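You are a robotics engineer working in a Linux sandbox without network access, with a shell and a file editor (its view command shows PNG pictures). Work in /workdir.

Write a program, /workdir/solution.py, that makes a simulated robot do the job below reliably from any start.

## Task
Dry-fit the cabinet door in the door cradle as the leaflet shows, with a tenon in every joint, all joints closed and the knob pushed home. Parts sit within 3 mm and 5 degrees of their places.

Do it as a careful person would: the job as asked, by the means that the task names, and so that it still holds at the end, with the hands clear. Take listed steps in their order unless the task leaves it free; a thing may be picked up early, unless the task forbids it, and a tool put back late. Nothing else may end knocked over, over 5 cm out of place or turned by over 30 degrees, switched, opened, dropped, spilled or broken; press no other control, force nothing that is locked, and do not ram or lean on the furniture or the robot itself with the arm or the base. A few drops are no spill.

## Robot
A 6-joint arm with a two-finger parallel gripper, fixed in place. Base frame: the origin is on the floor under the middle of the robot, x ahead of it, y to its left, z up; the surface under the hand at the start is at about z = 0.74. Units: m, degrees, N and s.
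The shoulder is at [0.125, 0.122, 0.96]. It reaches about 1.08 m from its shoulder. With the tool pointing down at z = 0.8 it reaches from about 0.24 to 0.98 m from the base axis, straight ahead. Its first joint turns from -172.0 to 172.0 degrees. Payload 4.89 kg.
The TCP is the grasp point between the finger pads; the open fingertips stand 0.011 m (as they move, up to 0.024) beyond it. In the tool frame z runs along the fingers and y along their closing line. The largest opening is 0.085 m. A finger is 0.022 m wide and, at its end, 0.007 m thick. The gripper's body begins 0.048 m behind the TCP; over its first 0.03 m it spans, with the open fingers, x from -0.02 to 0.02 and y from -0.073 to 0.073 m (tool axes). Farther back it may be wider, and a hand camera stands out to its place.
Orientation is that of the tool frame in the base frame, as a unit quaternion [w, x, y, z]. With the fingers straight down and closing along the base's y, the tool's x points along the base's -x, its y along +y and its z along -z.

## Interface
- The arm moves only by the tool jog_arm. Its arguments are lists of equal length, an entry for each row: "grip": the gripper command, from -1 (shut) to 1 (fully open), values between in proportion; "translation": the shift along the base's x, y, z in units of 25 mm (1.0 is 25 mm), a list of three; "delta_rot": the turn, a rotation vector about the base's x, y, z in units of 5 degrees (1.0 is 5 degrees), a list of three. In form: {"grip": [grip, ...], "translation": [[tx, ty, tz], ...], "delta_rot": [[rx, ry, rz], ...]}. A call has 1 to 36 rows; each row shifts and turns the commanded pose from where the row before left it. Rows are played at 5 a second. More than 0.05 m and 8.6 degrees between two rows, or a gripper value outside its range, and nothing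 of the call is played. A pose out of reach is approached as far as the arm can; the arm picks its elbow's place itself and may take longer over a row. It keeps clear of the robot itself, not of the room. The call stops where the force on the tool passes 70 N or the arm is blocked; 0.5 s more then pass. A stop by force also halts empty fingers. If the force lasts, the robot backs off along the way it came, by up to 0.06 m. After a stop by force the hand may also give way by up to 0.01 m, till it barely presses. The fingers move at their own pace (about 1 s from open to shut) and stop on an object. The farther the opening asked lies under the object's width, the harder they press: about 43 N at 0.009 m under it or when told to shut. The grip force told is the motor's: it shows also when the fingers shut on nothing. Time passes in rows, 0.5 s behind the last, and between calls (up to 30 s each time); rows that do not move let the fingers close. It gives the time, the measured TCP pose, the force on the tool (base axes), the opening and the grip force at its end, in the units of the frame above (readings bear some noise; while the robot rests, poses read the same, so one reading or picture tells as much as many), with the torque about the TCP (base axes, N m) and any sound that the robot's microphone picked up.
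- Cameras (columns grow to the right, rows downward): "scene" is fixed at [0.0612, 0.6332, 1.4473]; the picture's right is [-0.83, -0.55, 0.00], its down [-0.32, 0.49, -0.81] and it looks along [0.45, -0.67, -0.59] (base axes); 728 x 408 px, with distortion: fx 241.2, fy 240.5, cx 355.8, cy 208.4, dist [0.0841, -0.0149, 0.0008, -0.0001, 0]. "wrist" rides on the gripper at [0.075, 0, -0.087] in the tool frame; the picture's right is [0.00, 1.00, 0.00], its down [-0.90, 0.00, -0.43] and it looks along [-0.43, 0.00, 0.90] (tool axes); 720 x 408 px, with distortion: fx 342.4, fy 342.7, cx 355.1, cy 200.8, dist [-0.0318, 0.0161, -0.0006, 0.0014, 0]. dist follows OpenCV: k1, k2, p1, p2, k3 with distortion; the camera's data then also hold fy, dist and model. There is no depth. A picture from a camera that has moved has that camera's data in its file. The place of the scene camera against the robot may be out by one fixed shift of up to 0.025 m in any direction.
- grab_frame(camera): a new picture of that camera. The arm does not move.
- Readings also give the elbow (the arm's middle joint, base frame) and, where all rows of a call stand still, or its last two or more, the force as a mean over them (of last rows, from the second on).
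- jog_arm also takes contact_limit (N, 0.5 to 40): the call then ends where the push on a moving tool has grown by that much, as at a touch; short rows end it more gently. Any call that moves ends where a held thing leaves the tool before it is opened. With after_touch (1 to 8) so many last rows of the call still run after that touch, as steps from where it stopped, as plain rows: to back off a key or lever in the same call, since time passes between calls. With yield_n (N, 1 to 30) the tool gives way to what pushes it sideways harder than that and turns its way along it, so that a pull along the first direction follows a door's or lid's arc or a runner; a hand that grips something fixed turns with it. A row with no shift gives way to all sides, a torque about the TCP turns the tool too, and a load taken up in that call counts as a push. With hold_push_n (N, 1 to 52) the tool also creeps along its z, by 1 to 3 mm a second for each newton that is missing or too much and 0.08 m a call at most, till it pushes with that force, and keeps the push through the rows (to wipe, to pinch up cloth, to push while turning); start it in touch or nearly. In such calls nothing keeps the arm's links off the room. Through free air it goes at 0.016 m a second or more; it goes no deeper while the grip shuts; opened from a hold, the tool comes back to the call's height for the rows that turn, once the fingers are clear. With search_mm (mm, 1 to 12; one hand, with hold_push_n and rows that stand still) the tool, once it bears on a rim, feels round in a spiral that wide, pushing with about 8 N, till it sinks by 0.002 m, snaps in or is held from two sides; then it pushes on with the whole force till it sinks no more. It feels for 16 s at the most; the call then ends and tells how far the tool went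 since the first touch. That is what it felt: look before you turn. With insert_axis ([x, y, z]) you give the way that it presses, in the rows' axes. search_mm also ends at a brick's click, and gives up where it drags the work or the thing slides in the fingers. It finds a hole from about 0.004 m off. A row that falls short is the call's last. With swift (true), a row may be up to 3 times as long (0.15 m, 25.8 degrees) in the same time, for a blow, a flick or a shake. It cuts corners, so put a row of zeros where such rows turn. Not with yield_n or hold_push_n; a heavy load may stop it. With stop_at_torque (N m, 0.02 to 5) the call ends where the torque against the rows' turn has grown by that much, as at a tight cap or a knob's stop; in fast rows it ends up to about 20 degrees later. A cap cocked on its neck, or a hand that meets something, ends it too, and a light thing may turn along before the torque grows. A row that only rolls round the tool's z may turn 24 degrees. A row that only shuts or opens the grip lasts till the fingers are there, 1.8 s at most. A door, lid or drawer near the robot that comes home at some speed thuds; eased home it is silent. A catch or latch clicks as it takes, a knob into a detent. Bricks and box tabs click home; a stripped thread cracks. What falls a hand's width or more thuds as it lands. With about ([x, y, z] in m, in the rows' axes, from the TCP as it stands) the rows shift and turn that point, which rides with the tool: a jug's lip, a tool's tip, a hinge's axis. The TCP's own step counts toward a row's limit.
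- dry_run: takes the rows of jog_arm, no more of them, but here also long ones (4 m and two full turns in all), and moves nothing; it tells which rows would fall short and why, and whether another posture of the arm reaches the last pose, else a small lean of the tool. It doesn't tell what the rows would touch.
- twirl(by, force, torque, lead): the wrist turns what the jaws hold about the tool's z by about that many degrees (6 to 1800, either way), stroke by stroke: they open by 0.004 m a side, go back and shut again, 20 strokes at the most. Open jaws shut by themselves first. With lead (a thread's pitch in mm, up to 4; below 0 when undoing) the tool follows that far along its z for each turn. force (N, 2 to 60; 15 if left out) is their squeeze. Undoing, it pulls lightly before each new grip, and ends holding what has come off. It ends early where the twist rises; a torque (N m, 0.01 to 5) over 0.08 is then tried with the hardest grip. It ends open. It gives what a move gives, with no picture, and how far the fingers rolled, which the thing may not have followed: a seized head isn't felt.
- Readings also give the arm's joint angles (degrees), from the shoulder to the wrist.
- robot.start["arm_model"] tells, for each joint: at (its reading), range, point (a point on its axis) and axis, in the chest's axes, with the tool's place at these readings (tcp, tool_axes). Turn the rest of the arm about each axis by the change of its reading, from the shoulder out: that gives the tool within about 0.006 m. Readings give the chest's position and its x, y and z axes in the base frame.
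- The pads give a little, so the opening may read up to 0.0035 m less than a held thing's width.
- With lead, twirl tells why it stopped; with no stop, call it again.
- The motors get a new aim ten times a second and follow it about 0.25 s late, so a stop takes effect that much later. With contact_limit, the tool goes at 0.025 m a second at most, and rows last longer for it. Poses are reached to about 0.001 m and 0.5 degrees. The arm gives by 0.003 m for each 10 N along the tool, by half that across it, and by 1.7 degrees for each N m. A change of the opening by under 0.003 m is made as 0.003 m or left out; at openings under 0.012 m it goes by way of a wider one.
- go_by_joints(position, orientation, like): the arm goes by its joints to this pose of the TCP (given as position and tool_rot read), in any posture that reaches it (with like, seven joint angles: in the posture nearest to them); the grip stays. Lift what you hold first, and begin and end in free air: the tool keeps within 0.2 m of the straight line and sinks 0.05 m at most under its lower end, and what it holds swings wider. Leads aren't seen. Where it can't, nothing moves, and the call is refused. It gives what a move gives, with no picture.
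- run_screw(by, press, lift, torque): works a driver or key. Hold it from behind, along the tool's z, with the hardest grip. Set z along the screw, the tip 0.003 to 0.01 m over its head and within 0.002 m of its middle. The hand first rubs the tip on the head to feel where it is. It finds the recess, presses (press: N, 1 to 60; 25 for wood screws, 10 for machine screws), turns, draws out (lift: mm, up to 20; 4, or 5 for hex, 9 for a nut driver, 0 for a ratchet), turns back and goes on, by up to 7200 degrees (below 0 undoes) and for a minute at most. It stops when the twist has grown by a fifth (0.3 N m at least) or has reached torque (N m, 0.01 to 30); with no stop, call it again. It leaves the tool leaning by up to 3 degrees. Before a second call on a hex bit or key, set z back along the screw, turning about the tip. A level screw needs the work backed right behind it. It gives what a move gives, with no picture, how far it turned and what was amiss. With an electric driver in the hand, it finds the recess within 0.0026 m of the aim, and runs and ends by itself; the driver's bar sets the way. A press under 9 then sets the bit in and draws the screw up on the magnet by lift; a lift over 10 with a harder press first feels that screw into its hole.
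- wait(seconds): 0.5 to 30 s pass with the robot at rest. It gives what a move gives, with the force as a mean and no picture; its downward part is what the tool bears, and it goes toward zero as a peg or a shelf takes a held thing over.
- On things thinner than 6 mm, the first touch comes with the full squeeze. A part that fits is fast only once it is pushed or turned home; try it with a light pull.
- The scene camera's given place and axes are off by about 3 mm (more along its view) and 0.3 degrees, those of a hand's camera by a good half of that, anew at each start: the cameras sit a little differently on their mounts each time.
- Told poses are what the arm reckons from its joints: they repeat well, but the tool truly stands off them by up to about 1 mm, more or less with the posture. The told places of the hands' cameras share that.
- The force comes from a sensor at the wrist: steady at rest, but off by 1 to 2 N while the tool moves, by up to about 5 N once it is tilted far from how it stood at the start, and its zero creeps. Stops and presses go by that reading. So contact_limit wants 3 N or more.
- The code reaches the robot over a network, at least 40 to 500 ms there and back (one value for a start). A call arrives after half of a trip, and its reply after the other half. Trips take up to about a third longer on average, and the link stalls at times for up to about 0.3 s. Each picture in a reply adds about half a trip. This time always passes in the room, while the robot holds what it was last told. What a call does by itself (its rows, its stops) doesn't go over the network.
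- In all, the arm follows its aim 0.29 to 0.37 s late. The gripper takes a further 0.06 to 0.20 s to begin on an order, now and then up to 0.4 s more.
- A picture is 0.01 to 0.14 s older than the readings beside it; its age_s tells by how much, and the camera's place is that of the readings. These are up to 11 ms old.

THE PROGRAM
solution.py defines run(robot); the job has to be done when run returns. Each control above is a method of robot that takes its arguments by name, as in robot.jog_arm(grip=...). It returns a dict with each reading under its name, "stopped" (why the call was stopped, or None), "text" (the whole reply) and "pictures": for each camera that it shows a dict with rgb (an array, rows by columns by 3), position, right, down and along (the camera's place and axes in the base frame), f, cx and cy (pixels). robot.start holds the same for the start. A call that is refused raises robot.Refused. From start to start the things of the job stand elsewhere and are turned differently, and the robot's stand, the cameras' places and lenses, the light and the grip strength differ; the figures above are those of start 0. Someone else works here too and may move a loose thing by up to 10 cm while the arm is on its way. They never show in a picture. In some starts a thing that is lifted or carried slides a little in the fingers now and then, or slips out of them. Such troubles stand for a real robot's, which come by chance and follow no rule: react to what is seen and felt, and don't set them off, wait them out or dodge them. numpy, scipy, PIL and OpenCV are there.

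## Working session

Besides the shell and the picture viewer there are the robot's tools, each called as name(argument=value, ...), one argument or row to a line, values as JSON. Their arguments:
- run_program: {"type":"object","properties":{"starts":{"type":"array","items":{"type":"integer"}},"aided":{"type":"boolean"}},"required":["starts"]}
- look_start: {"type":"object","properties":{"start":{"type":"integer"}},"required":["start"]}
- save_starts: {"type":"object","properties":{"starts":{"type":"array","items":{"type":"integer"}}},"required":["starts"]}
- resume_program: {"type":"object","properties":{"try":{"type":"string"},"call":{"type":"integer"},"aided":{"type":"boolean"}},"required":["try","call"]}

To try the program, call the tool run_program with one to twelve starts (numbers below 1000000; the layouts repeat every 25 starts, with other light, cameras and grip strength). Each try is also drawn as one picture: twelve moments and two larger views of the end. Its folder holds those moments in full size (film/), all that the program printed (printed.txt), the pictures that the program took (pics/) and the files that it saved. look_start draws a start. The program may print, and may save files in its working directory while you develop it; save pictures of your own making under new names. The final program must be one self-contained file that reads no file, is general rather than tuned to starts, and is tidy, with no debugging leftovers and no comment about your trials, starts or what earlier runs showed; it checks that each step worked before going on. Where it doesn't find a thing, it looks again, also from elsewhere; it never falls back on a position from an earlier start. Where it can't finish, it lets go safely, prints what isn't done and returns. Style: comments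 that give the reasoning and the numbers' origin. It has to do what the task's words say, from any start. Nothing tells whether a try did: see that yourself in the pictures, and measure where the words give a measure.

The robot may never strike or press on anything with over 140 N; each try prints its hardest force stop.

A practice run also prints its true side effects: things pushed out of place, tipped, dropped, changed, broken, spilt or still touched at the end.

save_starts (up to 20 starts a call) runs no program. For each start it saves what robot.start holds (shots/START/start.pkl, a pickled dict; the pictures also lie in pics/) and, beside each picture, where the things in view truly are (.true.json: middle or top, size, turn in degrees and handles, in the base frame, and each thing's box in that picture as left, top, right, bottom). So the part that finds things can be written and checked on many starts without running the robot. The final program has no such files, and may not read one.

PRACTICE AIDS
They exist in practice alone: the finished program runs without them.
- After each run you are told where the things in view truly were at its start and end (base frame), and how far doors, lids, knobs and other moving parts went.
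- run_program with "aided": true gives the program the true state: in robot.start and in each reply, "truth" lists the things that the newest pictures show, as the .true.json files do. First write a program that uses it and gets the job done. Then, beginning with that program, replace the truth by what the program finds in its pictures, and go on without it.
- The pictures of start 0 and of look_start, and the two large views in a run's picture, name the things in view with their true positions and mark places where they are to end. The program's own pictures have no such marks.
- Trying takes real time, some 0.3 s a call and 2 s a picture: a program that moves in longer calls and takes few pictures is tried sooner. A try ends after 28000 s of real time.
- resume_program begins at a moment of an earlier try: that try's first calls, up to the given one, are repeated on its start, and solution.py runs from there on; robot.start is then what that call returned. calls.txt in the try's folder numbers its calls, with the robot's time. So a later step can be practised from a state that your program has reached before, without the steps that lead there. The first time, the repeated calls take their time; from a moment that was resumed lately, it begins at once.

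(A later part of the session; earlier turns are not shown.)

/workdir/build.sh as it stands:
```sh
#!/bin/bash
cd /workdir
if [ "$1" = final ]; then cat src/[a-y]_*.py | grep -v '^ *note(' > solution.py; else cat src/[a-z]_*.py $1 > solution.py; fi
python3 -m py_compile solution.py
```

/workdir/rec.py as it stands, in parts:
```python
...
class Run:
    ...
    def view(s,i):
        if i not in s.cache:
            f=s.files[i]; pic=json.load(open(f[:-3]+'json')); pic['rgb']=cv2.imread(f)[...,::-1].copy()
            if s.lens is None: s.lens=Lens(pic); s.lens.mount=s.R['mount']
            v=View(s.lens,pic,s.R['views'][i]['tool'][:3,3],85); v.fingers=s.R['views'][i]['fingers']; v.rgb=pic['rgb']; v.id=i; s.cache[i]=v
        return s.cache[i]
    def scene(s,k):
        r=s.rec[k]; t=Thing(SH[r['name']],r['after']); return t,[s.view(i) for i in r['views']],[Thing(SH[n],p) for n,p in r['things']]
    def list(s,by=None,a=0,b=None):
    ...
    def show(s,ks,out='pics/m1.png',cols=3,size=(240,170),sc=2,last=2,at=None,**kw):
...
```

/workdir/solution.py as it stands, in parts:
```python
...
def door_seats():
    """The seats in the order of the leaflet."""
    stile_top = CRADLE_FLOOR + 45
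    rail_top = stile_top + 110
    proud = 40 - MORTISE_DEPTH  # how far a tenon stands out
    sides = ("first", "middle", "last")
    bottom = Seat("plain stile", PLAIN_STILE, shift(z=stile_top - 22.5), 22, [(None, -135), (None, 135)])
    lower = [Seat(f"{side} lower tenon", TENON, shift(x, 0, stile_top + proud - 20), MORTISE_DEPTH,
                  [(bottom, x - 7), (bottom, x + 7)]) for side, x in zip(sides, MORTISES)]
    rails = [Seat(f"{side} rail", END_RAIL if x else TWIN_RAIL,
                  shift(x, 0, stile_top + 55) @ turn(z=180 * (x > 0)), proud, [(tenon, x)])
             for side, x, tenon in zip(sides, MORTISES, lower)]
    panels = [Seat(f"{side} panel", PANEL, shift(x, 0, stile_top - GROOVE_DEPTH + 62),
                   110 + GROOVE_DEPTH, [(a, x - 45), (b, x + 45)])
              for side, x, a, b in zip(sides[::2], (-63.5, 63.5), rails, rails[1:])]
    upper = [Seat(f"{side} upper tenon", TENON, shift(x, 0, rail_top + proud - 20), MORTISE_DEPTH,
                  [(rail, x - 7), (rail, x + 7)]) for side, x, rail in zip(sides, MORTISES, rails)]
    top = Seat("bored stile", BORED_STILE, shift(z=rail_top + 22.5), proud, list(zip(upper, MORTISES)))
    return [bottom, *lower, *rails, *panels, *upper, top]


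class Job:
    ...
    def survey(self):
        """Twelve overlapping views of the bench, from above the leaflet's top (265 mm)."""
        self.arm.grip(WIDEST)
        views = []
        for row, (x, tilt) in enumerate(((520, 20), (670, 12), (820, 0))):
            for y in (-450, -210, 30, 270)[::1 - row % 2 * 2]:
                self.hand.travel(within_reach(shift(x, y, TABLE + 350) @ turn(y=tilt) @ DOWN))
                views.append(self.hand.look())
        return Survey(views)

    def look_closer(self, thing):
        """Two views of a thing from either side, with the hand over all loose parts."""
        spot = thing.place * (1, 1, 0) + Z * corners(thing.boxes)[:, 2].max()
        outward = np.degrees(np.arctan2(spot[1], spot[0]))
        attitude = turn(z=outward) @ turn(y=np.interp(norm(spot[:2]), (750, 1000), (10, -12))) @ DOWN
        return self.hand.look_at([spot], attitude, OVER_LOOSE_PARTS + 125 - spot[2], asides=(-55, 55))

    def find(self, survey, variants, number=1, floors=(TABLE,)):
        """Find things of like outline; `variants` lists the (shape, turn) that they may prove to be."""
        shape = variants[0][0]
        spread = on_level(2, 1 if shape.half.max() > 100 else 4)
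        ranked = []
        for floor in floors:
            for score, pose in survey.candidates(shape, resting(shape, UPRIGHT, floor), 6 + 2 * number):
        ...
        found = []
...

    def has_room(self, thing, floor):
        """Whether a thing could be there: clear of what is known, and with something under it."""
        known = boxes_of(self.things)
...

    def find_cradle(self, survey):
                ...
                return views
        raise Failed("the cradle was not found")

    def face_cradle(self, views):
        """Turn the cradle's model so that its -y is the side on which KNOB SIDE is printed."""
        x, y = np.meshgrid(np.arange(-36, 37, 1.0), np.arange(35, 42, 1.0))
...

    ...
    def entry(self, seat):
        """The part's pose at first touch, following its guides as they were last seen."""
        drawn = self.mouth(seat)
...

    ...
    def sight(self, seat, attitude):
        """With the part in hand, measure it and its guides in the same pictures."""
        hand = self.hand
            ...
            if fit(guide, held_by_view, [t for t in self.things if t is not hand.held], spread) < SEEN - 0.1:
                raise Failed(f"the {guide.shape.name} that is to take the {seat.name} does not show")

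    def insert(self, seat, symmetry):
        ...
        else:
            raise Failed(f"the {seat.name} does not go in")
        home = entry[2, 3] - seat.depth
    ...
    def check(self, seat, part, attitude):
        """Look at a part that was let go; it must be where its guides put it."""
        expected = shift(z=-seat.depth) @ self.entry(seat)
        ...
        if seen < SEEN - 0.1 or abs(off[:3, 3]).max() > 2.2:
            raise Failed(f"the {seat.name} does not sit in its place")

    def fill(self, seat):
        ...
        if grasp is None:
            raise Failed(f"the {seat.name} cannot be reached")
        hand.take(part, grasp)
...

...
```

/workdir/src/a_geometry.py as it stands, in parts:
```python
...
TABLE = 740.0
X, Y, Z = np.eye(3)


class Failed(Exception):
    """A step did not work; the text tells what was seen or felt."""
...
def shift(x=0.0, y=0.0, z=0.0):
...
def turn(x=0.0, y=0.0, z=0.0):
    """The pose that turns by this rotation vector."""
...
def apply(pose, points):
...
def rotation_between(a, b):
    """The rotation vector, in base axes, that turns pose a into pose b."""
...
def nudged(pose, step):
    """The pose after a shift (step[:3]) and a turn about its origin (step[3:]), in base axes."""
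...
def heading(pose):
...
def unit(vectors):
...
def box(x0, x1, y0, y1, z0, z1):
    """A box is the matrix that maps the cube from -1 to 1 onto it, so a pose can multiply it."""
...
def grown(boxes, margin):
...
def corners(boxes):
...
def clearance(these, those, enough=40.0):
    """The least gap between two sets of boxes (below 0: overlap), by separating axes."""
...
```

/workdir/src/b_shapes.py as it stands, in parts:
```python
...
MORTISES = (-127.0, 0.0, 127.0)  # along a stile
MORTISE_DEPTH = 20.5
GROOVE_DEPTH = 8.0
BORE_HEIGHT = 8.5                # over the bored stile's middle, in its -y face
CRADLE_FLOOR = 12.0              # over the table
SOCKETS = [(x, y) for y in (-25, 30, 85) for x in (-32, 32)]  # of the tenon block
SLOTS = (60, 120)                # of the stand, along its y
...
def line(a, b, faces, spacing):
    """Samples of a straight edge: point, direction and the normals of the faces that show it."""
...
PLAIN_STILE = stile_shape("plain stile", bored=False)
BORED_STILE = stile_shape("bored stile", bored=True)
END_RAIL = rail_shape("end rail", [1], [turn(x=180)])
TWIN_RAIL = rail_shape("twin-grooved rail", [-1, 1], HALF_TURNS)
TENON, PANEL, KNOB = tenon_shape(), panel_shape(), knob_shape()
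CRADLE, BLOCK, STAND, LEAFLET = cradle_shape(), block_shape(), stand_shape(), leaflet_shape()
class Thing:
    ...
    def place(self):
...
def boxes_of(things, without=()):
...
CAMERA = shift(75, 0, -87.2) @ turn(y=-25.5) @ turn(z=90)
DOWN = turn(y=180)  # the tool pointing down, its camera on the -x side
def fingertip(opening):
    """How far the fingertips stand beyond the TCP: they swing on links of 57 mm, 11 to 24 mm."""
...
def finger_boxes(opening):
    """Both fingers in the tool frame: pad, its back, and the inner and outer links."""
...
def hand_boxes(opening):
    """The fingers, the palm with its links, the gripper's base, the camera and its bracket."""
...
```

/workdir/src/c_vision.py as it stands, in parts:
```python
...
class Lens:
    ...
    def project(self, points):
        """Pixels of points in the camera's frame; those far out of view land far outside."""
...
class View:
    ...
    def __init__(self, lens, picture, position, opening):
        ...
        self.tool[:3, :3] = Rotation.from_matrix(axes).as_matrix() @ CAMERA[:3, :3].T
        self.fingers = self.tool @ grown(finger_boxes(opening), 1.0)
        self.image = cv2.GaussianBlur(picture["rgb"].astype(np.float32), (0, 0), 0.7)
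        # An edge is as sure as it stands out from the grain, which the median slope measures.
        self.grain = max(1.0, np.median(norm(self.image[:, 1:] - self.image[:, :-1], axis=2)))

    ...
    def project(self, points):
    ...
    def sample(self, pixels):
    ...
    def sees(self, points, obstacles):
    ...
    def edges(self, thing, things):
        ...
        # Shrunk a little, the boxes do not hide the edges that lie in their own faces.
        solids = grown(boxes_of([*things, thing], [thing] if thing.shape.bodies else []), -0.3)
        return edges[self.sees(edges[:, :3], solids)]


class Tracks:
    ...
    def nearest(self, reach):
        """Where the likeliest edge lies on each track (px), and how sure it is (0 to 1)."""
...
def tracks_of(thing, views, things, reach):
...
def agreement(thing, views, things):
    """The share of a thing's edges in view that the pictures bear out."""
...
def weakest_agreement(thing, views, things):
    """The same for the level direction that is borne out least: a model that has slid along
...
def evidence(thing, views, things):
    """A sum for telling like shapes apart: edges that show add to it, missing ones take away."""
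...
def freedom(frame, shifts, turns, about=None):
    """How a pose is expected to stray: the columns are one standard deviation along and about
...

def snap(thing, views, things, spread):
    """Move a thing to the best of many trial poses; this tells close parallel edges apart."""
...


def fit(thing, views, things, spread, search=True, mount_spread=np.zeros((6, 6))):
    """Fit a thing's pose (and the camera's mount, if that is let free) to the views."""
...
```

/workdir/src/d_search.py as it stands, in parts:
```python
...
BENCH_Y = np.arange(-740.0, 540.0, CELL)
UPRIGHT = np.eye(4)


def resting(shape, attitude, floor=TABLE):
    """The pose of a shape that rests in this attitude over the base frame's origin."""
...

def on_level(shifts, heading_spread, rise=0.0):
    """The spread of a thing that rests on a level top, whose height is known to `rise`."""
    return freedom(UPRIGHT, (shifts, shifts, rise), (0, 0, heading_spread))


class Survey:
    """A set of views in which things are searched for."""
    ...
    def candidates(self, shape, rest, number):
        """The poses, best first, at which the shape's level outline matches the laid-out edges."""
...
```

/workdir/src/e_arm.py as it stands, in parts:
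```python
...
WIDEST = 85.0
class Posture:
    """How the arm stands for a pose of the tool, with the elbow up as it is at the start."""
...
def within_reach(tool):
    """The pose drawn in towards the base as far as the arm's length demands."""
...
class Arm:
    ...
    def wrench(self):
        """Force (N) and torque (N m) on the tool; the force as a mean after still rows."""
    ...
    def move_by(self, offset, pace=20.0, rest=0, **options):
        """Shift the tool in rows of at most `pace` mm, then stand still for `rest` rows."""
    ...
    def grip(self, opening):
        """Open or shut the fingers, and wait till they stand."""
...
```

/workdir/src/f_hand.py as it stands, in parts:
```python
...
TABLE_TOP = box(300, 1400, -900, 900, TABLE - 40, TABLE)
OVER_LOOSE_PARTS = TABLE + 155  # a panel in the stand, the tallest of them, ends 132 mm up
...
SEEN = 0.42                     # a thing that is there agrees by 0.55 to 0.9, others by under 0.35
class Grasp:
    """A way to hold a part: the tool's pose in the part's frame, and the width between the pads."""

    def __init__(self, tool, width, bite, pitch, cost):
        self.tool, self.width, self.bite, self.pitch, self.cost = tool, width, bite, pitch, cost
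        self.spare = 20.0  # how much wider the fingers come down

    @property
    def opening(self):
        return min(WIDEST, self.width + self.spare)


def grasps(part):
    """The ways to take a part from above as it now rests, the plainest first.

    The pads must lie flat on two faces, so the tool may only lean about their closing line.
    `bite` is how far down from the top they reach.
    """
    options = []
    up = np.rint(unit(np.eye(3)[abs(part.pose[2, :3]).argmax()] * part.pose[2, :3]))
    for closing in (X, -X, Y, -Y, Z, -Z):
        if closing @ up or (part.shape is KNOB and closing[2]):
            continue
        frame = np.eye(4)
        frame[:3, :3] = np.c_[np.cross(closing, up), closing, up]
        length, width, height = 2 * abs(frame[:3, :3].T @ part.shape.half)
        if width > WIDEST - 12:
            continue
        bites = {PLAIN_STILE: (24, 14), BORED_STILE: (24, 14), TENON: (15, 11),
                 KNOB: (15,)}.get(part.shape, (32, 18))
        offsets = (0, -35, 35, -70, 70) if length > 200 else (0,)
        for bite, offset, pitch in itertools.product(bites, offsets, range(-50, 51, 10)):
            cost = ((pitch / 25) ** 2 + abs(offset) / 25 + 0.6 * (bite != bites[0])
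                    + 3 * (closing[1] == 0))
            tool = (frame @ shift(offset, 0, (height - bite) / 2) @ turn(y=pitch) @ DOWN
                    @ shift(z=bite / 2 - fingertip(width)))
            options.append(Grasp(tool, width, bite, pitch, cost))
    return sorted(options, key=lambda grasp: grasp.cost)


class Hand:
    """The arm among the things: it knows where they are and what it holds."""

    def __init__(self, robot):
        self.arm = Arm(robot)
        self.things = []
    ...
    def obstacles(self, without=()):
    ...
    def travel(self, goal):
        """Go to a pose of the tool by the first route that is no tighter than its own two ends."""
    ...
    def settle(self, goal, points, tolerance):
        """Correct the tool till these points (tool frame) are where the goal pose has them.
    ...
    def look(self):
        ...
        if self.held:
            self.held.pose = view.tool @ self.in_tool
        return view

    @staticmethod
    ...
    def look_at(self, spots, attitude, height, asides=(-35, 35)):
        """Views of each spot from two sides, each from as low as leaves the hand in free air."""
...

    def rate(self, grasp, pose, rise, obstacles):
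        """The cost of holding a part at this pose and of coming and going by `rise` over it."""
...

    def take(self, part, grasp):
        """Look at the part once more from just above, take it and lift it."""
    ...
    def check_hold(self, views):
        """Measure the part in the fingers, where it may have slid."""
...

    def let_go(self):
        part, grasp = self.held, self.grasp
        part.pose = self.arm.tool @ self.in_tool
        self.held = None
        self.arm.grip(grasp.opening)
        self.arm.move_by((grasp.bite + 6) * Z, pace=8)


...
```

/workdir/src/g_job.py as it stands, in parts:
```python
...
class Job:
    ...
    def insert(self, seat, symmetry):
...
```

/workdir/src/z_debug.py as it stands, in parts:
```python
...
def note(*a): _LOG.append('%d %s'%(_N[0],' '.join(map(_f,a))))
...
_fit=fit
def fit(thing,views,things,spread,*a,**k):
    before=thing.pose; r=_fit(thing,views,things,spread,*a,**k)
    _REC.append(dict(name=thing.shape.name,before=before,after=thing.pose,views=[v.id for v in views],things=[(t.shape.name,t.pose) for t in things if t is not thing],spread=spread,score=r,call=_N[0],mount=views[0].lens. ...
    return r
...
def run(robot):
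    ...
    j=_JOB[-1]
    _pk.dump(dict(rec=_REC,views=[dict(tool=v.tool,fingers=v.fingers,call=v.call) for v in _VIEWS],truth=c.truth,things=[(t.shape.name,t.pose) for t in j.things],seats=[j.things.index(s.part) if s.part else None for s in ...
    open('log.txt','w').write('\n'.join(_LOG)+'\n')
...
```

```bash
cd /workdir && python3 - <<'E'
import re
p='src/c_vision.py'; s=open(p).read()
i=s.index('def fit(thing')
s=s[:i]+'''def adjust(spreads, views, things, reaches, strayed=(), mount_spread=np.zeros((6, 6))):
    """Robust least squares for the poses of the things in `spreads` and for the camera's mount.
    `strayed` tells, in standard deviations, how far they have come from what was expected."""
    lens, size = views[0].lens, 6 * len(spreads) + 6
    strayed = np.pad(strayed, (0, size - len(strayed)))
    for reach in reaches:
        moves, found = [], []
        for k, (thing, spread) in enumerate(spreads.items()):
            for tracks in tracks_of(thing, views, things, reach):
                moves.append(np.c_[np.pad(tracks.by_thing @ spread, ((0, 0), (6 * k, size - 12 - 6 * k))),
                                   tracks.by_mount @ mount_spread])
                found.append(tracks.nearest(reach))
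        if not moves:
            return
        moves, (offsets, sure), step = np.vstack(moves), np.hstack(found), np.zeros(size)
        for _ in range(8):
            # Neighbouring samples share their errors, so each counts as good to only 0.7 px.
            weights = sure / (1 + ((offsets - moves @ step) / (reach / 4)) ** 2) / 0.7 ** 2
            step = np.linalg.solve(moves.T @ (weights[:, None] * moves) + np.eye(size),
                                   moves.T @ (weights * offsets) - strayed)
        strayed = strayed + step
        for (thing, spread), own in zip(spreads.items(), step.reshape(-1, 6)):
            thing.pose = nudged(thing.pose, spread @ own)
        lens.mount = lens.mount @ nudged(np.eye(4), mount_spread @ step[-6:])


def fit(thing, views, things, spread, search=True):
    """Fit a thing's pose to the views; tell how well it then agrees with them."""
    start = thing.pose
    if search:
        snap(thing, views, things, spread)
    moved = np.r_[thing.place - start[:3, 3], rotation_between(start, thing.pose)]
    adjust({thing: spread}, views, things, (3, 2, 2), np.linalg.pinv(spread) @ moved)
    return agreement(thing, views, things)


def calibrate(targets, views, things):
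    """Fit the camera's mount, which is told to about 2 mm and 0.2 degrees, along with things
    that stand on the table and show in many views."""
    adjust({target: on_level(2, 0.5) for target in targets}, views, things, (6, 4, 3, 2, 2),
           mount_spread=np.diag([2, 2, 2, 0.25, 0.25, 0.25]))


'''
s=s.replace('''def snap(thing''','''def on_level(shifts, heading_spread, rise=0.0):
    """The spread of a thing that rests on a level top, whose height is known to `rise`."""
    return freedom(UPRIGHT, (shifts, shifts, rise), (0, 0, heading_spread))


def snap(thing''')
s=s.replace('''        self.fingers = self.tool @ grown(finger_boxes(opening), 1.0)
''','''        self.fingers = self.tool @ grown(finger_boxes(opening), 1.0)
        self.held, self.held_boxes = None, boxes_of([])
''')
s=s.replace('''        solids = grown(boxes_of([*things, thing], [thing] if thing.shape.bodies else []), -0.3)
        return''','''        solids = boxes_of(things, [thing, self.held])
        solids = grown(np.concatenate([solids, boxes_of([] if thing.shape.bodies else [thing])]), -0.3)
        if thing is not self.held:
            solids = np.concatenate([solids, self.held_boxes])
        return''')
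open(p,'w').write(s)
p='src/d_search.py'; s=open(p).read()
i=s.index('def on_level'); j=s.index('class Survey')
s=s[:i]+s[j:]
s=s.replace('UPRIGHT = np.eye(4)\n','')
open(p,'w').write(s)
p='src/a_geometry.py'; s=open(p).read()
s=s.replace('X, Y, Z = np.eye(3)\n','X, Y, Z = np.eye(3)\nUPRIGHT = np.eye(4)\n')
open(p,'w').write(s)
p='src/f_hand.py'; s=open(p).read()
s=s.replace('''            self.held.pose = view.tool @ self.in_tool
        return view''','''            self.held.pose = view.tool @ self.in_tool
            view.held, view.held_boxes = self.held, grown(self.held.boxes, 1)
        return view''')
open(p,'w').write(s)
p='src/z_debug.py'; s=open(p).read()
s=s.replace("fingers=v.fingers,call=v.call)","fingers=v.fingers,call=v.call,held=v.held_boxes)")
s=s.replace("def fit(thing,views,things,spread,*a,**k):","def fit(thing,views,things,spread,*a,**k):\n    if thing.shape is None: return")
s=s.replace("\n    if thing.shape is None: return","")
s=s.replace("things=[(t.shape.name,t.pose) for t in things if t is not thing]","things=[(t.shape.name,t.pose) for t in things if t is not thing and t is not views[-1].held],held=thing is views[-1].held")
open(p,'w').write(s)
p='rec.py'; s=open(p).read()
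s=s.replace("v.rgb=pic['rgb']; v.id=i;","v.held_boxes=s.R['views'][i].get('held',v.held_boxes); v.rgb=pic['rgb']; v.id=i;")
s=s.replace("return t,[s.view(i) for i in r['views']],","V=[s.view(i) for i in r['views']]\n        for v in V: v.held=t if r.get('held') else None\n        return t,V,")
open(p,'w').write(s)
E
cat > /tmp/q.py <<'E'
import sys; sys.path.insert(0,'/workdir')
from rec import *
r=Run('017')
for k in (40,42,54,56,58,44,46,60,67,10,26):
    t,V,T=r.scene(k)
    vs={'stile':[(BORED_STILE,UPRIGHT),(BORED_STILE,turn(z=180)),(PLAIN_STILE,UPRIGHT)],'rail':[(TWIN_RAIL,UPRIGHT),(END_RAIL,UPRIGHT),(END_RAIL,turn(z=180))]}.get(t.shape.name.split()[-1],[(t.shape,UPRIGHT),(t.shape,turn(z=180))])
    print(k,t.shape.name,'weak all %.2f close %.2f agree close %.2f'%(weakest_agreement(t,V,T),weakest_agreement(t,V[-2:],T),agreement(t,V[-2:],T)),'evid',np.array([evidence(Thing(s,t.pose@u),V,T) for s,u in vs]),np.array([evidence(Thing(s,t.pose@u),V[-2:],T) for s,u in vs]))
r.show([42,58],size=(300,200),cols=2)
E
python3 /tmp/q.py
```

```text
40 plain stile weak all 0.78 close 0.70 agree close 0.85 evid [1211.63 1181.56 2174.41] [125.68 125.68 287.24]
42 bored stile weak all 0.74 close 0.34 agree close 0.35 evid [790.05 777.34 355.33] [ -0.4   -0.4  -88.92]
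54 end rail weak all 0.77 close 0.68 agree close 0.71 evid [485.03 500.27 377.56] [107.35 114.62  87.26]
56 twin-grooved rail weak all 0.73 close 0.54 agree close 0.61 evid [440.34 385.38 414.33] [80.52 74.97 75.84]
58 end rail weak all 0.73 close 0.41 agree close 0.50 evid [528.92 573.98 453.43] [21.83 32.8  18.81]
44 bored stile weak all 0.24 close 0.17 agree close 0.26 evid [ 110.23  106.13 -136.44] [-24.14 -24.14 -85.57]
46 bored stile weak all 0.20 close 0.12 agree close 0.44 evid [ -1.46 -30.09 -77.25] [ 23.79  21.57 -55.83]
60 end rail weak all 0.10 close 0.08 agree close 0.11 evid [-133.9  -122.   -128.67] [-62.22 -58.29 -56.14]
67 knob weak all 0.78 close 0.77 agree close 0.83 evid [179.2 179.2] [47.98 47.98]
10 tenon block weak all 0.84 close 0.75 agree close 0.78 evid [716.61 629.85] [79.07 63.89]
26 stand weak all 0.78 close 0.58 agree close 0.66 evid [760.07 530.49] [77.94 42.74]
```

View /workdir/pics/m1.png

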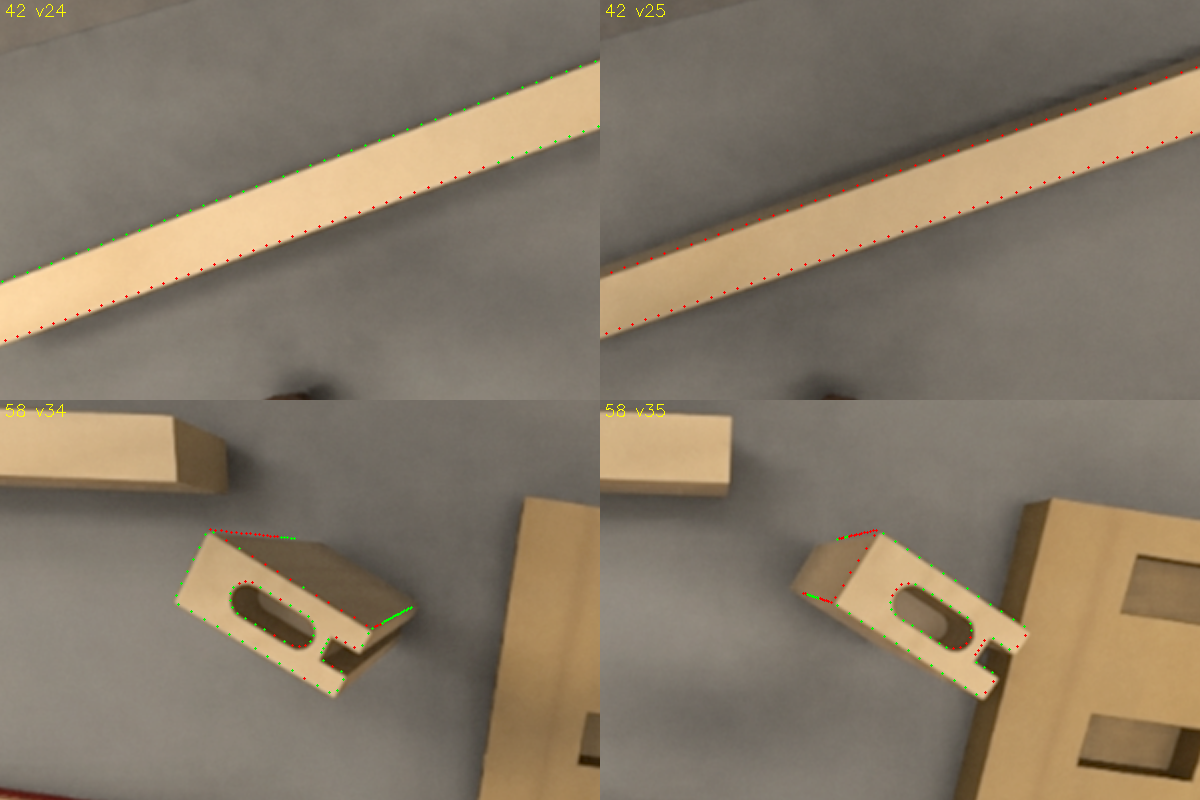

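```bash
cd /workdir && python3 lay.py
```

```text
0 BS(524,-125,96) ER(550,80,67) ER(893,206,-136) LF(1000,-72,-94) PS(817,-89,100) RS(650,200,-90) TB(740,-381,-71) TR(551,352,-156) kn(607,-161,156) pa(710,200,-90) pa(770,200,-90) nte 6
1 BS(460,-276,-102) ER(657,15,-173) ER(795,-172,-115) LF(956,-246,-89) PS(738,-229,-90) RS(625,121,-84) TB(663,-548,-116) TR(555,-143,-124) kn(567,-312,148) pa(684,128,-84) pa(744,134,-84) nte 6
2 BS(651,16,83) ER(617,214,-20) ER(740,379,167) LF(1131,-34,-87) PS(749,-58,-90) RS(800,250,-90) TB(829,-334,-112) TR(754,152,167) kn(652,-285,52) pa(860,250,-90) pa(920,250,-90) nte 6
3 BS(642,-149,-91) ER(679,68,-9) ER(765,369,-97) PS(785,-103,-86) RS(810,286,-83) TB(799,-393,-75) TR(971,379,-109) kn(723,-231,120) pa(869,293,-83) pa(929,301,-83) nte 6
4 BS(890,-211,-84) ER(536,140,-3) ER(631,132,-78) LF(1065,-118,-89) PS(633,-87,73) RS(764,242,-69) TB(685,-371,-85) TR(920,-18,19) kn(877,-472,149) pa(820,263,-69) pa(876,284,-69) nte 6
5 BS(653,-150,-95) ER(655,43,129) ER(761,111,25) PS(730,-156,-84) RS(836,184,-99) TB(887,-370,-83) TR(947,62,-83) kn(662,-374,123) pa(895,175,-99) pa(954,165,-99) nte 6
6 BS(534,-25,-88) ER(530,316,177) ER(907,283,54) LF(1070,-24,-88) PS(654,28,-94) RS(700,300,-90) TB(818,-318,-95) TR(861,133,-148) kn(636,-343,137) pa(760,300,-90) pa(820,300,-90) nte 6
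7 BS(450,-214,-97) ER(440,170,-128) ER(726,105,137) LF(951,-127,-91) PS(539,-39,-101) RS(675,250,-94) TB(629,-425,-54) TR(524,364,-92) kn(651,-70,33) pa(735,246,-94) pa(795,242,-94) nte 6
8 BS(605,-127,-85) ER(641,172,-174) ER(937,105,49) LF(1068,-180,-83) PS(698,-6,101) RS(788,300,-90) TB(807,-342,-104) TR(602,114,-59) kn(788,-513,-23) pa(848,300,-90) pa(908,300,-90) nte 6
9 BS(469,53,-88) ER(559,399,108) ER(604,178,135) LF(974,-33,-88) PS(559,-25,76) RS(650,300,-90) TB(743,-350,-75) TR(849,241,13) kn(821,-86,-123) pa(710,300,-90) pa(770,300,-90) nte 6
10 BS(519,-108,91) ER(573,-62,-73) ER(875,1,27) LF(1041,-166,-96) PS(627,-124,-92) RS(708,181,-94) TB(688,-417,-88) TR(978,89,22) kn(688,-191,-64) pa(768,177,-94) pa(828,173,-94) nte 6
11 BS(604,-207,-93) ER(840,405,92) ER(959,117,-126) LF(1095,23,-90) PS(681,-75,-101) RS(794,266,-96) TB(750,-300,-90) TR(917,10,27) kn(718,-424,121) pa(854,260,-96) pa(913,253,-96) nte 6
```

```bash
cd /workdir && python3 - <<'E'
p='src/f_hand.py'; s=open(p).read()
i=s.index('def grasps(part)'); j=s.index('class Hand:')
s=s[:i]+'''def grasps(part):
    """The ways to take a part from above as it now rests, the plainest first.

    The pads must lie flat on two faces, so the tool may only lean about their closing line.
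    `bite` is how far down from the top they reach.
    """
    if part.shape is KNOB:
        # By the rim of its head, leaning to the camera's side so that the peg stays in view.
        return [Grasp(turned @ shift(z=12.8) @ turn(y=pitch) @ DOWN @ shift(z=8 - fingertip(27.6)),
                      27.6, 17, cost)
                for cost, pitch in enumerate((-30, -40, -20, -50, -60)) for turned in KNOB.symmetries]
    options = []
    up = np.rint(unit(np.eye(3)[abs(part.pose[2, :3]).argmax()] * part.pose[2, :3]))
    for closing in (X, -X, Y, -Y, Z, -Z):
        if closing @ up:
            continue
        frame = np.eye(4)
        frame[:3, :3] = np.c_[np.cross(closing, up), closing, up]
        length, width, height = 2 * abs(frame[:3, :3].T @ part.shape.half)
        if width > WIDEST - 12:
            continue
        bites = {PLAIN_STILE: (24, 14), BORED_STILE: (24, 14), TENON: (15, 11)}.get(part.shape, (32, 18))
        offsets = (0, -35, 35, -70, 70) if length > 200 else (0,)
        for bite, offset, pitch in itertools.product(bites, offsets, range(-50, 51, 10)):
            cost = ((pitch / 25) ** 2 + abs(offset) / 25 + 0.6 * (bite != bites[0])
                    + 3 * (closing[1] == 0))
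            tool = (frame @ shift(offset, 0, (height - bite) / 2) @ turn(y=pitch) @ DOWN
                    @ shift(z=bite / 2 - fingertip(width)))
            options.append(Grasp(tool, width, bite, cost))
    return sorted(options, key=lambda grasp: grasp.cost)


'''+s[j:]
s=s.replace('''    def __init__(self, tool, width, bite, pitch, cost):
        self.tool, self.width, self.bite, self.pitch, self.cost = tool, width, bite, pitch, cost
        self.spare = 20.0  # how much wider the fingers come down

    @property
    def opening(self):
        return min(WIDEST, self.width + self.spare)
''','''    def __init__(self, tool, width, bite, cost):
        self.tool, self.width, self.bite, self.cost = tool, width, bite, cost
        self.opening = min(WIDEST, width + 20)  # with which the fingers come and go
''')
i=s.index('    def rate(self'); j=s.index('    def take(self')
s=s[:i]+'''    def rate(self, grasp, pose, approach, obstacles):
        """The cost of holding a part at this pose, and of coming and going by `approach`."""
        tools = [pose @ grasp.tool, shift(*approach) @ pose @ grasp.tool]
        level = abs(tools[0][2, 1]) < 0.1 and tools[0][2, 2] < -0.3
        gap = self.gap(tools, hand_boxes(grasp.opening), obstacles) if level else -np.inf
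        # The fingers always come within 4 mm of the top that a tenon goes into.
        if gap < 1.5:
            return np.inf
        stretch = max(Posture(tool).stretch for tool in tools)
        return max(0, 12 - gap) / 2.5 + max(0, stretch - 790) / 12

    def plan(self, part, goals, approach, obstacles):
        """The cheapest (cost, grasp, goal pose) to take a part and to bring it to one of the goals."""
        best = (np.inf, None, None)
        for grasp in grasps(part):
            if grasp.cost >= best[0]:
                break
            if clearance(grasp.tool @ hand_boxes(grasp.opening), part.shape.boxes) < 3:
                continue
            taking = grasp.cost + self.rate(grasp, part.pose, (grasp.bite + 6) * Z, obstacles)
            for goal in goals if taking < best[0] else []:
                cost = taking + self.rate(grasp, goal, approach, obstacles)
                if cost < best[0]:
                    best = cost, grasp, goal
        return best

'''+s[j:]
s=s.replace('''    def let_go(self):
        part, grasp = self.held, self.grasp
        part.pose = self.arm.tool @ self.in_tool
        self.held = None
        self.arm.grip(grasp.opening)
        self.arm.move_by((grasp.bite + 6) * Z, pace=8)
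''','''    def let_go(self, away=Z):
        part, grasp = self.held, self.grasp
        part.pose = self.arm.tool @ self.in_tool
        self.held = None
        self.arm.grip(grasp.opening)
        self.arm.move_by((grasp.bite + 6) * away, pace=8)
''')
open(p,'w').write(s)
E
cat > src/g_job.py <<'E'
# ---------------------------------------------------------------------------------------------
# Taking stock of the bench
# ---------------------------------------------------------------------------------------------

BOTH_WAYS = [UPRIGHT, turn(z=180)]
# Things of like outline are searched for together; then each proves to be one of these.
STILES = [(BORED_STILE, way) for way in BOTH_WAYS] + [(PLAIN_STILE, UPRIGHT)]
RAILS = [(TWIN_RAIL, UPRIGHT)] + [(END_RAIL, way) for way in BOTH_WAYS]


class Bench:
    """Finds the things, and keeps the pictures in which nothing has been moved yet."""

    def __init__(self, hand):
        self.hand = hand
        self.things = hand.things
        self.views = []
        self.cradle = None

    def survey(self):
        """Twelve overlapping views of the bench, from above the leaflet's top (265 mm)."""
        self.hand.arm.grip(WIDEST)
        views = []
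        for row, (x, tilt) in enumerate(((520, 20), (670, 12), (820, 0))):
            for y in (-450, -210, 30, 270)[::1 - row % 2 * 2]:
                self.hand.travel(within_reach(shift(x, y, TABLE + 350) @ turn(y=tilt) @ DOWN))
                views.append(self.hand.look())
        self.views += views
        return Survey(views)

    def look_closer(self, thing):
        """Two views of a thing from either side, with the hand over all loose parts."""
        spot = thing.place * (1, 1, 0) + Z * corners(thing.boxes)[:, 2].max()
        yaw, aside = np.degrees(np.arctan2(spot[1], spot[0])), 55
        if thing.shape is BORED_STILE:  # its two long faces must show, to tell which has the bore
            yaw, aside = yaw + (heading(thing.pose) - yaw + 90) % 180 - 90, 130
        attitude = turn(z=yaw) @ turn(y=np.interp(norm(spot[:2]), (750, 1000), (10, -12))) @ DOWN
        views = self.hand.look_at([spot], attitude, OVER_LOOSE_PARTS + 125 - spot[2], (-aside, aside))
        self.views += views
        return views

    def find(self, survey, variants, number=1, floors=(TABLE,)):
        """Find things of like outline; `variants` lists the (shape, turn) that they may prove to be."""
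        shape = variants[0][0]
        spread = on_level(2, 1 if shape.half.max() > 100 else 4)
        ranked = []
        for floor in floors:
            for score, pose in survey.candidates(shape, resting(shape, UPRIGHT, floor), 6 + 2 * number):
                thing = Thing(shape, pose)
                if self.has_room(thing, floor):
                    fit(thing, survey.views, self.things, spread)
                    ranked.append((score + weakest_agreement(thing, survey.views, self.things), floor, thing))
        found = []
        for score, floor, thing in sorted(ranked, key=lambda entry: -entry[0])[:number + 4]:
            if len(found) == number or not self.has_room(thing, floor):
                continue
            close = self.look_closer(thing)
            views = survey.views + close
            fit(thing, views, self.things, spread)
            rivals = sorted((Thing(shape, thing.pose @ turned) for shape, turned in variants),
                            key=lambda variant: -evidence(variant, views, self.things))
            thing = rivals[0]
            fit(thing, views, self.things, spread, search=False)
            note("find", thing.shape.name, thing.place, weakest_agreement(thing, views, self.things), agreement(thing, close, self.things), np.array([evidence(r, views, self.things) for r in rivals]))
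            if weakest_agreement(thing, views, self.things) > SEEN:
                found.append(thing)
                self.things.append(thing)
        return found

    def has_room(self, thing, floor):
        """Whether a thing could be there: clear of what is known, and with something under it."""
        known = boxes_of(self.things)
        if floor > TABLE and clearance(shift(z=-3) @ thing.boxes, known) > 0:
            return False
        return clearance(grown(thing.boxes, -3), known) > 0

    def calibrate(self):
        targets = [thing for thing in self.things if thing.shape not in (LEAFLET, TENON, PANEL, KNOB)]
        calibrate(targets, self.views, self.things)
        note("mount", (inv(CAMERA) @ self.hand.arm.lens.mount)[:3, 3], rotation_between(UPRIGHT, inv(CAMERA) @ self.hand.arm.lens.mount))

    def find_cradle(self, survey):
        """Find the cradle.  Views of it with the hand turned either way show the camera's mount."""
        for _, pose in survey.candidates(CRADLE, shift(z=TABLE), 3):
            cradle = Thing(CRADLE, pose)
            for yaw, x in ((90, 135), (90, -135), (-90, -135), (-90, 135)):
                attitude = turn(z=yaw) @ turn(y=5) @ DOWN
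                self.views += self.hand.look_at([apply(pose, (x, 0, 20))], attitude, 280, asides=(0,))
            self.hand.arm.lens.mount = CAMERA
            fit(cradle, self.views, self.things, on_level(2, 0.5))
            calibrate([cradle], self.views, self.things)
            note("cradle", cradle.place, weakest_agreement(cradle, self.views, self.things))
            if weakest_agreement(cradle, self.views, self.things) > SEEN:
                self.cradle = cradle
                self.things.append(cradle)
                return
        raise Failed("the cradle was not found")

    def face_cradle(self):
        """Turn the cradle's model so that its -y is the side on which KNOB SIDE is printed."""
        x, y = np.meshgrid(np.arange(-36, 37, 1.0), np.arange(35, 42, 1.0))
        ink = []
        for side in (-1, 1):
            points = apply(self.cradle.pose, np.c_[x.ravel(), side * y.ravel(), 0.5 + CRADLE_FLOOR + 0 * x.ravel()])
            contrasts = [0.0]
            for view in self.views:
                seen = view.sees(points, grown(boxes_of(self.things, [self.cradle]), 4))
                if seen.mean() > 0.4:
                    red = view.sample(view.project(points[seen])[None])[0, :, 0]
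                    contrasts.append(abs(np.diff(red)).mean() / red.mean())
            ink.append(np.percentile(contrasts, 75))
        note("ink", np.array(ink) * 100)
        if ink[1] > ink[0]:
            self.cradle.pose = self.cradle.pose @ turn(z=180)

    def fill_holder(self, holder, shape, places):
        parts = [Thing(shape, holder.pose @ shift(*place)) for place in places]
        self.things += parts
        for part in parts:
            if fit(part, self.views, self.things, on_level(0.7, 0.7)) < SEEN - 0.1:
                self.things.remove(part)

    def find_everything(self):
        survey = self.survey()
        leaflet = survey.leaflet()
        self.things.append(leaflet)
        wall = leaflet.place[0] + 215
        self.hand.room = np.array([TABLE_TOP, box(wall, wall + 100, -900, 900, TABLE, 1600)])
        self.find_cradle(survey)
        survey = Survey(list(self.views))
        block, = self.find(survey, [(BLOCK, way) for way in BOTH_WAYS])
        stand, = self.find(survey, [(STAND, UPRIGHT)])
        self.calibrate()
        self.fill_holder(block, TENON, [(x, y, 20) for x, y in SOCKETS])
        self.fill_holder(stand, PANEL, [(0, y, 58) for y in SLOTS])
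        self.find(survey, STILES, 2)
        self.find(survey, RAILS, 3)
        self.find(survey, [(KNOB, UPRIGHT)], floors=(TABLE, TABLE + CRADLE_FLOOR))
        self.calibrate()
        self.face_cradle()


# ---------------------------------------------------------------------------------------------
# The job
# ---------------------------------------------------------------------------------------------

class Seat:
    """A part's place in the door, in the cradle's frame.

    The part goes in along `way`, by `depth` from first touch to home.  `guides` lists the
    (seat, point) where it first meets other parts; None stands for the cradle.
    """

    def __init__(self, name, shape, pose, depth, guides, way=-Z):
        self.name, self.shape, self.pose, self.depth, self.way = name, shape, pose, depth, way
        tip = apply(shift(*-depth * way) @ pose, (0, 0, -shape.half[2]))
        self.guides = [(guide, np.array([x, *tip[1:]])) for guide, x in guides]
        self.part = None


def door_seats():
    """The seats in the order of the leaflet."""
    stile_top = CRADLE_FLOOR + 45
    rail_top = stile_top + 110
    proud = 40 - MORTISE_DEPTH  # how far a tenon stands out
    sides = ("first", "middle", "last")
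    bottom = Seat("plain stile", PLAIN_STILE, shift(z=stile_top - 22.5), 22, [(None, -135), (None, 135)])
    lower = [Seat(f"{side} lower tenon", TENON, shift(x, 0, stile_top + proud - 20), MORTISE_DEPTH,
                  [(bottom, x - 7), (bottom, x + 7)]) for side, x in zip(sides, MORTISES)]
    rails = [Seat(f"{side} rail", END_RAIL if x else TWIN_RAIL,
                  shift(x, 0, stile_top + 55) @ turn(z=180 * (x > 0)), proud, [(tenon, x)])
             for side, x, tenon in zip(sides, MORTISES, lower)]
    panels = [Seat(f"{side} panel", PANEL, shift(x, 0, stile_top - GROOVE_DEPTH + 62),
                   110 + GROOVE_DEPTH, [(a, x - 45), (b, x + 45)])
              for side, x, a, b in zip(sides[::2], (-63.5, 63.5), rails, rails[1:])]
    upper = [Seat(f"{side} upper tenon", TENON, shift(x, 0, rail_top + proud - 20), MORTISE_DEPTH,
                  [(rail, x - 7), (rail, x + 7)]) for side, x, rail in zip(sides, MORTISES, rails)]
    top = Seat("bored stile", BORED_STILE, shift(z=rail_top + 22.5), proud, list(zip(upper, MORTISES)))
    knob = Seat("knob", KNOB, top.pose @ shift(0, -10 - 6.2, BORE_HEIGHT) @ turn(x=90), 13.8, [(top, 0)], Y)
    return [bottom, *lower, *rails, *panels, *upper, top, knob]


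class Missed(Failed):
    """The held part did not go in; it is clear of the door again."""


class Job:
    def __init__(self, robot):
        self.hand = Hand(robot)
        self.arm = self.hand.arm
        self.things = self.hand.things
        self.bench = Bench(self.hand)
        self.seats = door_seats()
        self.symmetry = None  # which way round the held part is to go in

    @property
    def cradle(self):
        return self.bench.cradle

    def loose(self, shape):
        built = [seat.part for seat in self.seats]
        return [thing for thing in self.things if thing.shape is shape and thing not in built]

    def along(self, *vector):
        """A vector in the cradle's axes, in base axes."""
        return self.cradle.pose[:3, :3] @ vector

    def entry(self, seat):
        """The part's pose at first touch, following its guides as they were last seen."""
        drawn = np.array([point for _, point in seat.guides])
        seen = [apply(inv(self.cradle.pose) @ guide.part.pose @ inv(guide.pose), point) if guide else point
                for guide, point in seat.guides]
        off, xs = seen - drawn, drawn[:, 0] - seat.pose[0, 3]
        slope = np.polyfit(xs, off[:, 1], 1)[0] if len(xs) > 1 else 0.0
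        off[:, 1] -= slope * xs
        middle = (off.max(0) + off.min(0)) / 2
        return self.cradle.pose @ nudged(seat.pose, np.r_[middle - seat.depth * seat.way, 0, 0, np.degrees(slope)])

    def tool_at_entry(self, seat):
        return self.entry(seat) @ self.symmetry @ inv(self.hand.in_tool)

    def leading_end(self, seat):
        """The two corners (tool frame) with which the held part goes in."""
        x, _, z = seat.shape.half * (seat.shape is not KNOB, 1, 1)
        return apply(self.hand.in_tool @ inv(self.symmetry), [(-x, 0, -z), (x, 0, -z)])

    @staticmethod
    def spots(points):
        """Where to look, to see all these points."""
        return points if norm(points[0] - points[-1]) > 120 else [points.mean(0)]

    def fetch(self, seat):
        hand = self.hand
        goals = [self.cradle.pose @ seat.pose @ symmetry for symmetry in seat.shape.symmetries
                 if symmetry[2, 2] > 0]
        plans = []
        for part in self.loose(seat.shape):
            cost, grasp, goal = hand.plan(part, goals, -(seat.depth + 20) * self.along(*seat.way), hand.obstacles([part]))
            plans.append((cost + norm(part.place[:2]) / 500, part, grasp, goal))
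        cost, part, grasp, goal = min(plans, key=lambda plan: plan[0])
        note("plan", seat.name, cost, grasp and np.r_[np.degrees(np.arcsin(grasp.tool[2, 0])), grasp.bite, grasp.width, grasp.tool[0, 3]])
        if grasp is None:
            raise Failed(f"the {seat.name} cannot be reached")
        self.symmetry = inv(self.cradle.pose @ seat.pose) @ goal
        hand.take(part, grasp)

    def sight(self, seat):
        """With the part in hand, measure it and its guides in the same pictures."""
        hand, tool = self.hand, self.tool_at_entry(seat)
        if seat.shape is KNOB:
            views = []
            for offset in ((0, -45, 20), (35, -25, 0), (-35, -25, 0), (0, -15, -12)):
                hand.travel(shift(*self.along(*offset)) @ tool)
                views.append(hand.look())
        else:
            mouth = apply(self.cradle.pose, [point for _, point in seat.guides])
            views = hand.look_at(self.spots(mouth), tool, (tool @ CAMERA)[2, 3] - mouth[0, 2] + 18)
        hand.check_hold(views[-2:])
        for guide in dict.fromkeys(guide.part if guide else self.cradle for guide, _ in seat.guides):
            spread = freedom(guide.pose, (0.6, 0.6, 0.4), (0.15, 0.15, 0.3 if guide.shape.half[0] > 100 else 0.8))
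            if fit(guide, views, self.things, spread) < SEEN - 0.1:
                raise Failed(f"the {guide.shape.name} that is to take the {seat.name} does not show")

    def lower(self, seat):
        """Feel the part into its guides; where it bears on a rim, lift it and aim a little aside."""
        hand, arm = self.hand, self.arm
        hand.travel(shift(z=12) @ self.tool_at_entry(seat))
        for x, y in ((0, 0), (0, 0.7), (0, -0.7), (0.9, 0), (-0.9, 0), (0, 1.4), (0, -1.4)):
            hand.check_hold([hand.look()])
            entry = self.tool_at_entry(seat)
            hand.settle(shift(*self.along(x, y, 2.5)) @ entry, self.leading_end(seat), 0.28)
            arm.move_by(0 * Z, rest=5)
            free = arm.wrench
            for step in (3.5, 1.5, 1.5, 1.5):
                arm.move_by(-step * Z, pace=2, rest=5)
                push = arm.wrench - free
                note("probe", (x, y), (arm.tool[:3, 3] - entry[:3, 3]) @ self.cradle.pose[:3, :3], push[:3] @ self.cradle.pose[:3, :3], push[3:] @ self.cradle.pose[:3, :3])
                # A stile that bears on one end turns in the fingers from about 0.5 N m on.
                if push[2] > 4.5 or push[2] > 1 and norm(push[3:]) > 0.28:
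                    break
            else:
                return self.press_home(seat, entry[2, 3] - seat.depth)
            arm.move_by((entry[2, 3] + 4 - arm.tool[2, 3]) * Z)
        arm.move_by(12 * Z)
        raise Missed(f"the {seat.name} does not go in")

    def press_home(self, seat, home):
        arm = self.arm
        for x, y in ((0, 0.5), (0, -1), (0.6, 0.5), (-1.2, 0), (0.6, 1), (0, -2), (0, 1)):
            arm.move_by((home - 5 - arm.tool[2, 3]) * Z, pace=3.5, contact_limit=8)
            short = arm.tool[2, 3] - home
            note("down", short, arm.wrench[:3], arm.reading["stopped"] is not None)
            if short < 2:
                return
            arm.move_by(1.5 * Z)
            arm.move_by(self.along(x, y, 0))
        arm.move_by((seat.depth - short + 12) * Z, pace=6)
        raise Missed(f"the {seat.name} sticks {short:.0f} mm short of home")

    def slide_knob_in(self, seat):
        """The loose door rocks back under less than 1 N, which the wrist cannot feel; so the
        camera tells whether the peg goes in or pushes the door away."""
        hand, arm, stile = self.hand, self.arm, self.seats[-2].part
        hand.travel(shift(*self.along(0, -12, 0)) @ self.tool_at_entry(seat))
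        for x, z in ((0, 0.1), (0, 0.7), (0, -0.5), (0.6, 0.1), (-0.6, 0.1), (0, 1.3), (0, -1.1)):
            view = hand.look()
            hand.check_hold([view])
            fit(stile, [view], self.things, freedom(stile.pose, (0.5, 1, 0.05), (0.1, 0.05, 0.2)))
            entry, upright = self.tool_at_entry(seat), stile.pose
            hand.settle(shift(*self.along(x, -2, z)) @ entry, self.leading_end(seat), 0.22)
            for step in (5, 3.5, 3.5, 3):
                arm.move_by(self.along(0, step, 0), pace=1.5, contact_limit=5)
                seen = fit(stile, [hand.look()], self.things, freedom(upright, (0.3, 2, 0.2), (0.5, 0.05, 0.2)))
                rocked = (inv(upright) @ stile.pose)[1, 3]
                depth = (arm.tool[:3, 3] - entry[:3, 3]) @ self.along(*Y) - rocked
                note("peg", (x, z), (arm.tool[:3, 3] - entry[:3, 3]) @ self.cradle.pose[:3, :3], "rocked", rocked, "depth", depth, seen, arm.wrench[:3], arm.reading["stopped"] is not None)
                if rocked > 1.5 or arm.reading["stopped"]:
                    break
            stile.pose = upright
            if depth > 7:  # deep enough to carry the knob's weight
                arm.move_by(self.along(0, -max(rocked, 0), 0), pace=1)
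                return
            arm.move_by(self.along(0, -depth - rocked - 5, 0), pace=1.5)
        arm.move_by(self.along(0, -12, 0))
        raise Missed("the knob does not go in")

    def pinch_knob(self, seat):
        """Push the knob home with one finger on its head and the other behind the stile."""
        hand, arm, stile = self.hand, self.arm, self.seats[-2].part
        width = 20 + 40 - seat.depth
        middle = stile.pose @ shift(0, 10 - width / 2, BORE_HEIGHT - 12 + fingertip(width))
        arm.grip(width + 26)
        tool = min((middle @ way @ DOWN for way in BOTH_WAYS), key=lambda tool: abs(Posture(tool).roll))
        hand.travel(shift(z=45) @ tool)
        hand.settle(shift(z=35) @ tool, [(0, 0, 12)], 0.4)
        if arm.move_by(tool[:3, 3] - arm.tool[:3, 3], pace=4, contact_limit=5):
            arm.grip(width + 10)
            arm.grip(width + 4)
            arm.grip(0)
        note("pinch", arm.opening, arm.wrench)
        closed = arm.opening
        arm.grip(width + 26)
        arm.move_by(45 * Z, pace=8)
        return closed < width + 1

    def check(self, seat, part):
        """Look at a part that was let go; it must be where its guides put it."""
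        expected = shift(*seat.depth * self.along(*seat.way)) @ self.entry(seat)
        half = seat.shape.half
        part.pose = expected
        top = apply(expected, [(x, 0, half[2]) for x in (20 - half[0], half[0] - 20)])
        views = self.hand.look_at(self.spots(top), self.arm.tool, 135)
        slant = 0.2 if half[0] > 100 else 0.6
        seen = fit(part, views, self.things, freedom(expected, (1, 1, 1), (0.5, slant, slant)))
        off = inv(expected) @ part.pose
        note("check", seen, off[:3, 3], rotation_between(UPRIGHT, off))
        if seen < SEEN - 0.1 or abs(off[:3, 3]).max() > 2.2:
            raise Failed(f"the {seat.name} does not sit in its place")

    def fill(self, seat):
        hand = self.hand
        self.fetch(seat)
        part = hand.held
        self.sight(seat)
        if seat.shape is KNOB:
            self.slide_knob_in(seat)
            hand.let_go(-self.along(*seat.way))
            self.pinch_knob(seat)
        else:
            self.lower(seat)
            hand.let_go()
        self.check(seat, part)
        seat.part = part

    def run(self):
        self.bench.find_everything()
        for seat in self.seats:
            self.fill(seat)


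def run(robot):
    Job(robot).run()
E
cat > /tmp/q.py <<'E'
import sys; sys.path.insert(0,'/workdir')
from dev import *
g=grasps(Thing(KNOB,shift(600,0,760)))[0]
print(g.tool, apply(g.tool@CAMERA,(0,0,0)))
for s in door_seats(): print(s.name,s.pose[:3,3],[p for _,p in s.guides])
E
python3 /tmp/q.py
```

```text
[[-0.87  0.    0.5  -7.73]
 [ 0.    1.    0.    0.  ]
 [-0.5   0.   -0.87 26.19]
 [ 0.    0.    0.    1.  ]] [-116.28    0.     64.21]
plain stile [ 0.   0.  34.5] [array([-135.,    0.,   34.]), array([135.,   0.,  34.])]
first lower tenon [-127.     0.    56.5] [array([-134.,    0.,   57.]), array([-120.,    0.,   57.])]
middle lower tenon [ 0.   0.  56.5] [array([-7.,  0., 57.]), array([ 7.,  0., 57.])]
last lower tenon [127.    0.   56.5] [array([120.,   0.,  57.]), array([134.,   0.,  57.])]
first rail [-127.    0.  112.] [array([-127. ,    0. ,   76.5])]
middle rail [  0.   0. 112.] [array([ 0. ,  0. , 76.5])]
last rail [127.   0. 112.] [array([127. ,   0. ,  76.5])]
first panel [-63.5   0.  111. ] [array([-108.5,    0. ,  167. ]), array([-18.5,   0. , 167. ])]
last panel [ 63.5   0.  111. ] [array([ 18.5,   0. , 167. ]), array([108.5,   0. , 167. ])]
first upper tenon [-127.     0.   166.5] [array([-134.,    0.,  167.]), array([-120.,    0.,  167.])]
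middle upper tenon [  0.    0.  166.5] [array([ -7.,   0., 167.]), array([  7.,   0., 167.])]
last upper tenon [127.    0.  166.5] [array([120.,   0., 167.]), array([134.,   0., 167.])]
bored stile [  0.    0.  189.5] [array([-127. ,    0. ,  186.5]), array([  0. ,   0. , 186.5]), array([127. ,   0. , 186.5])]
knob [  0.  -16.2 198. ] [array([  0., -10., 198.])]
```

```bash
cd /workdir && ./build.sh
```

```text
(no output)
```

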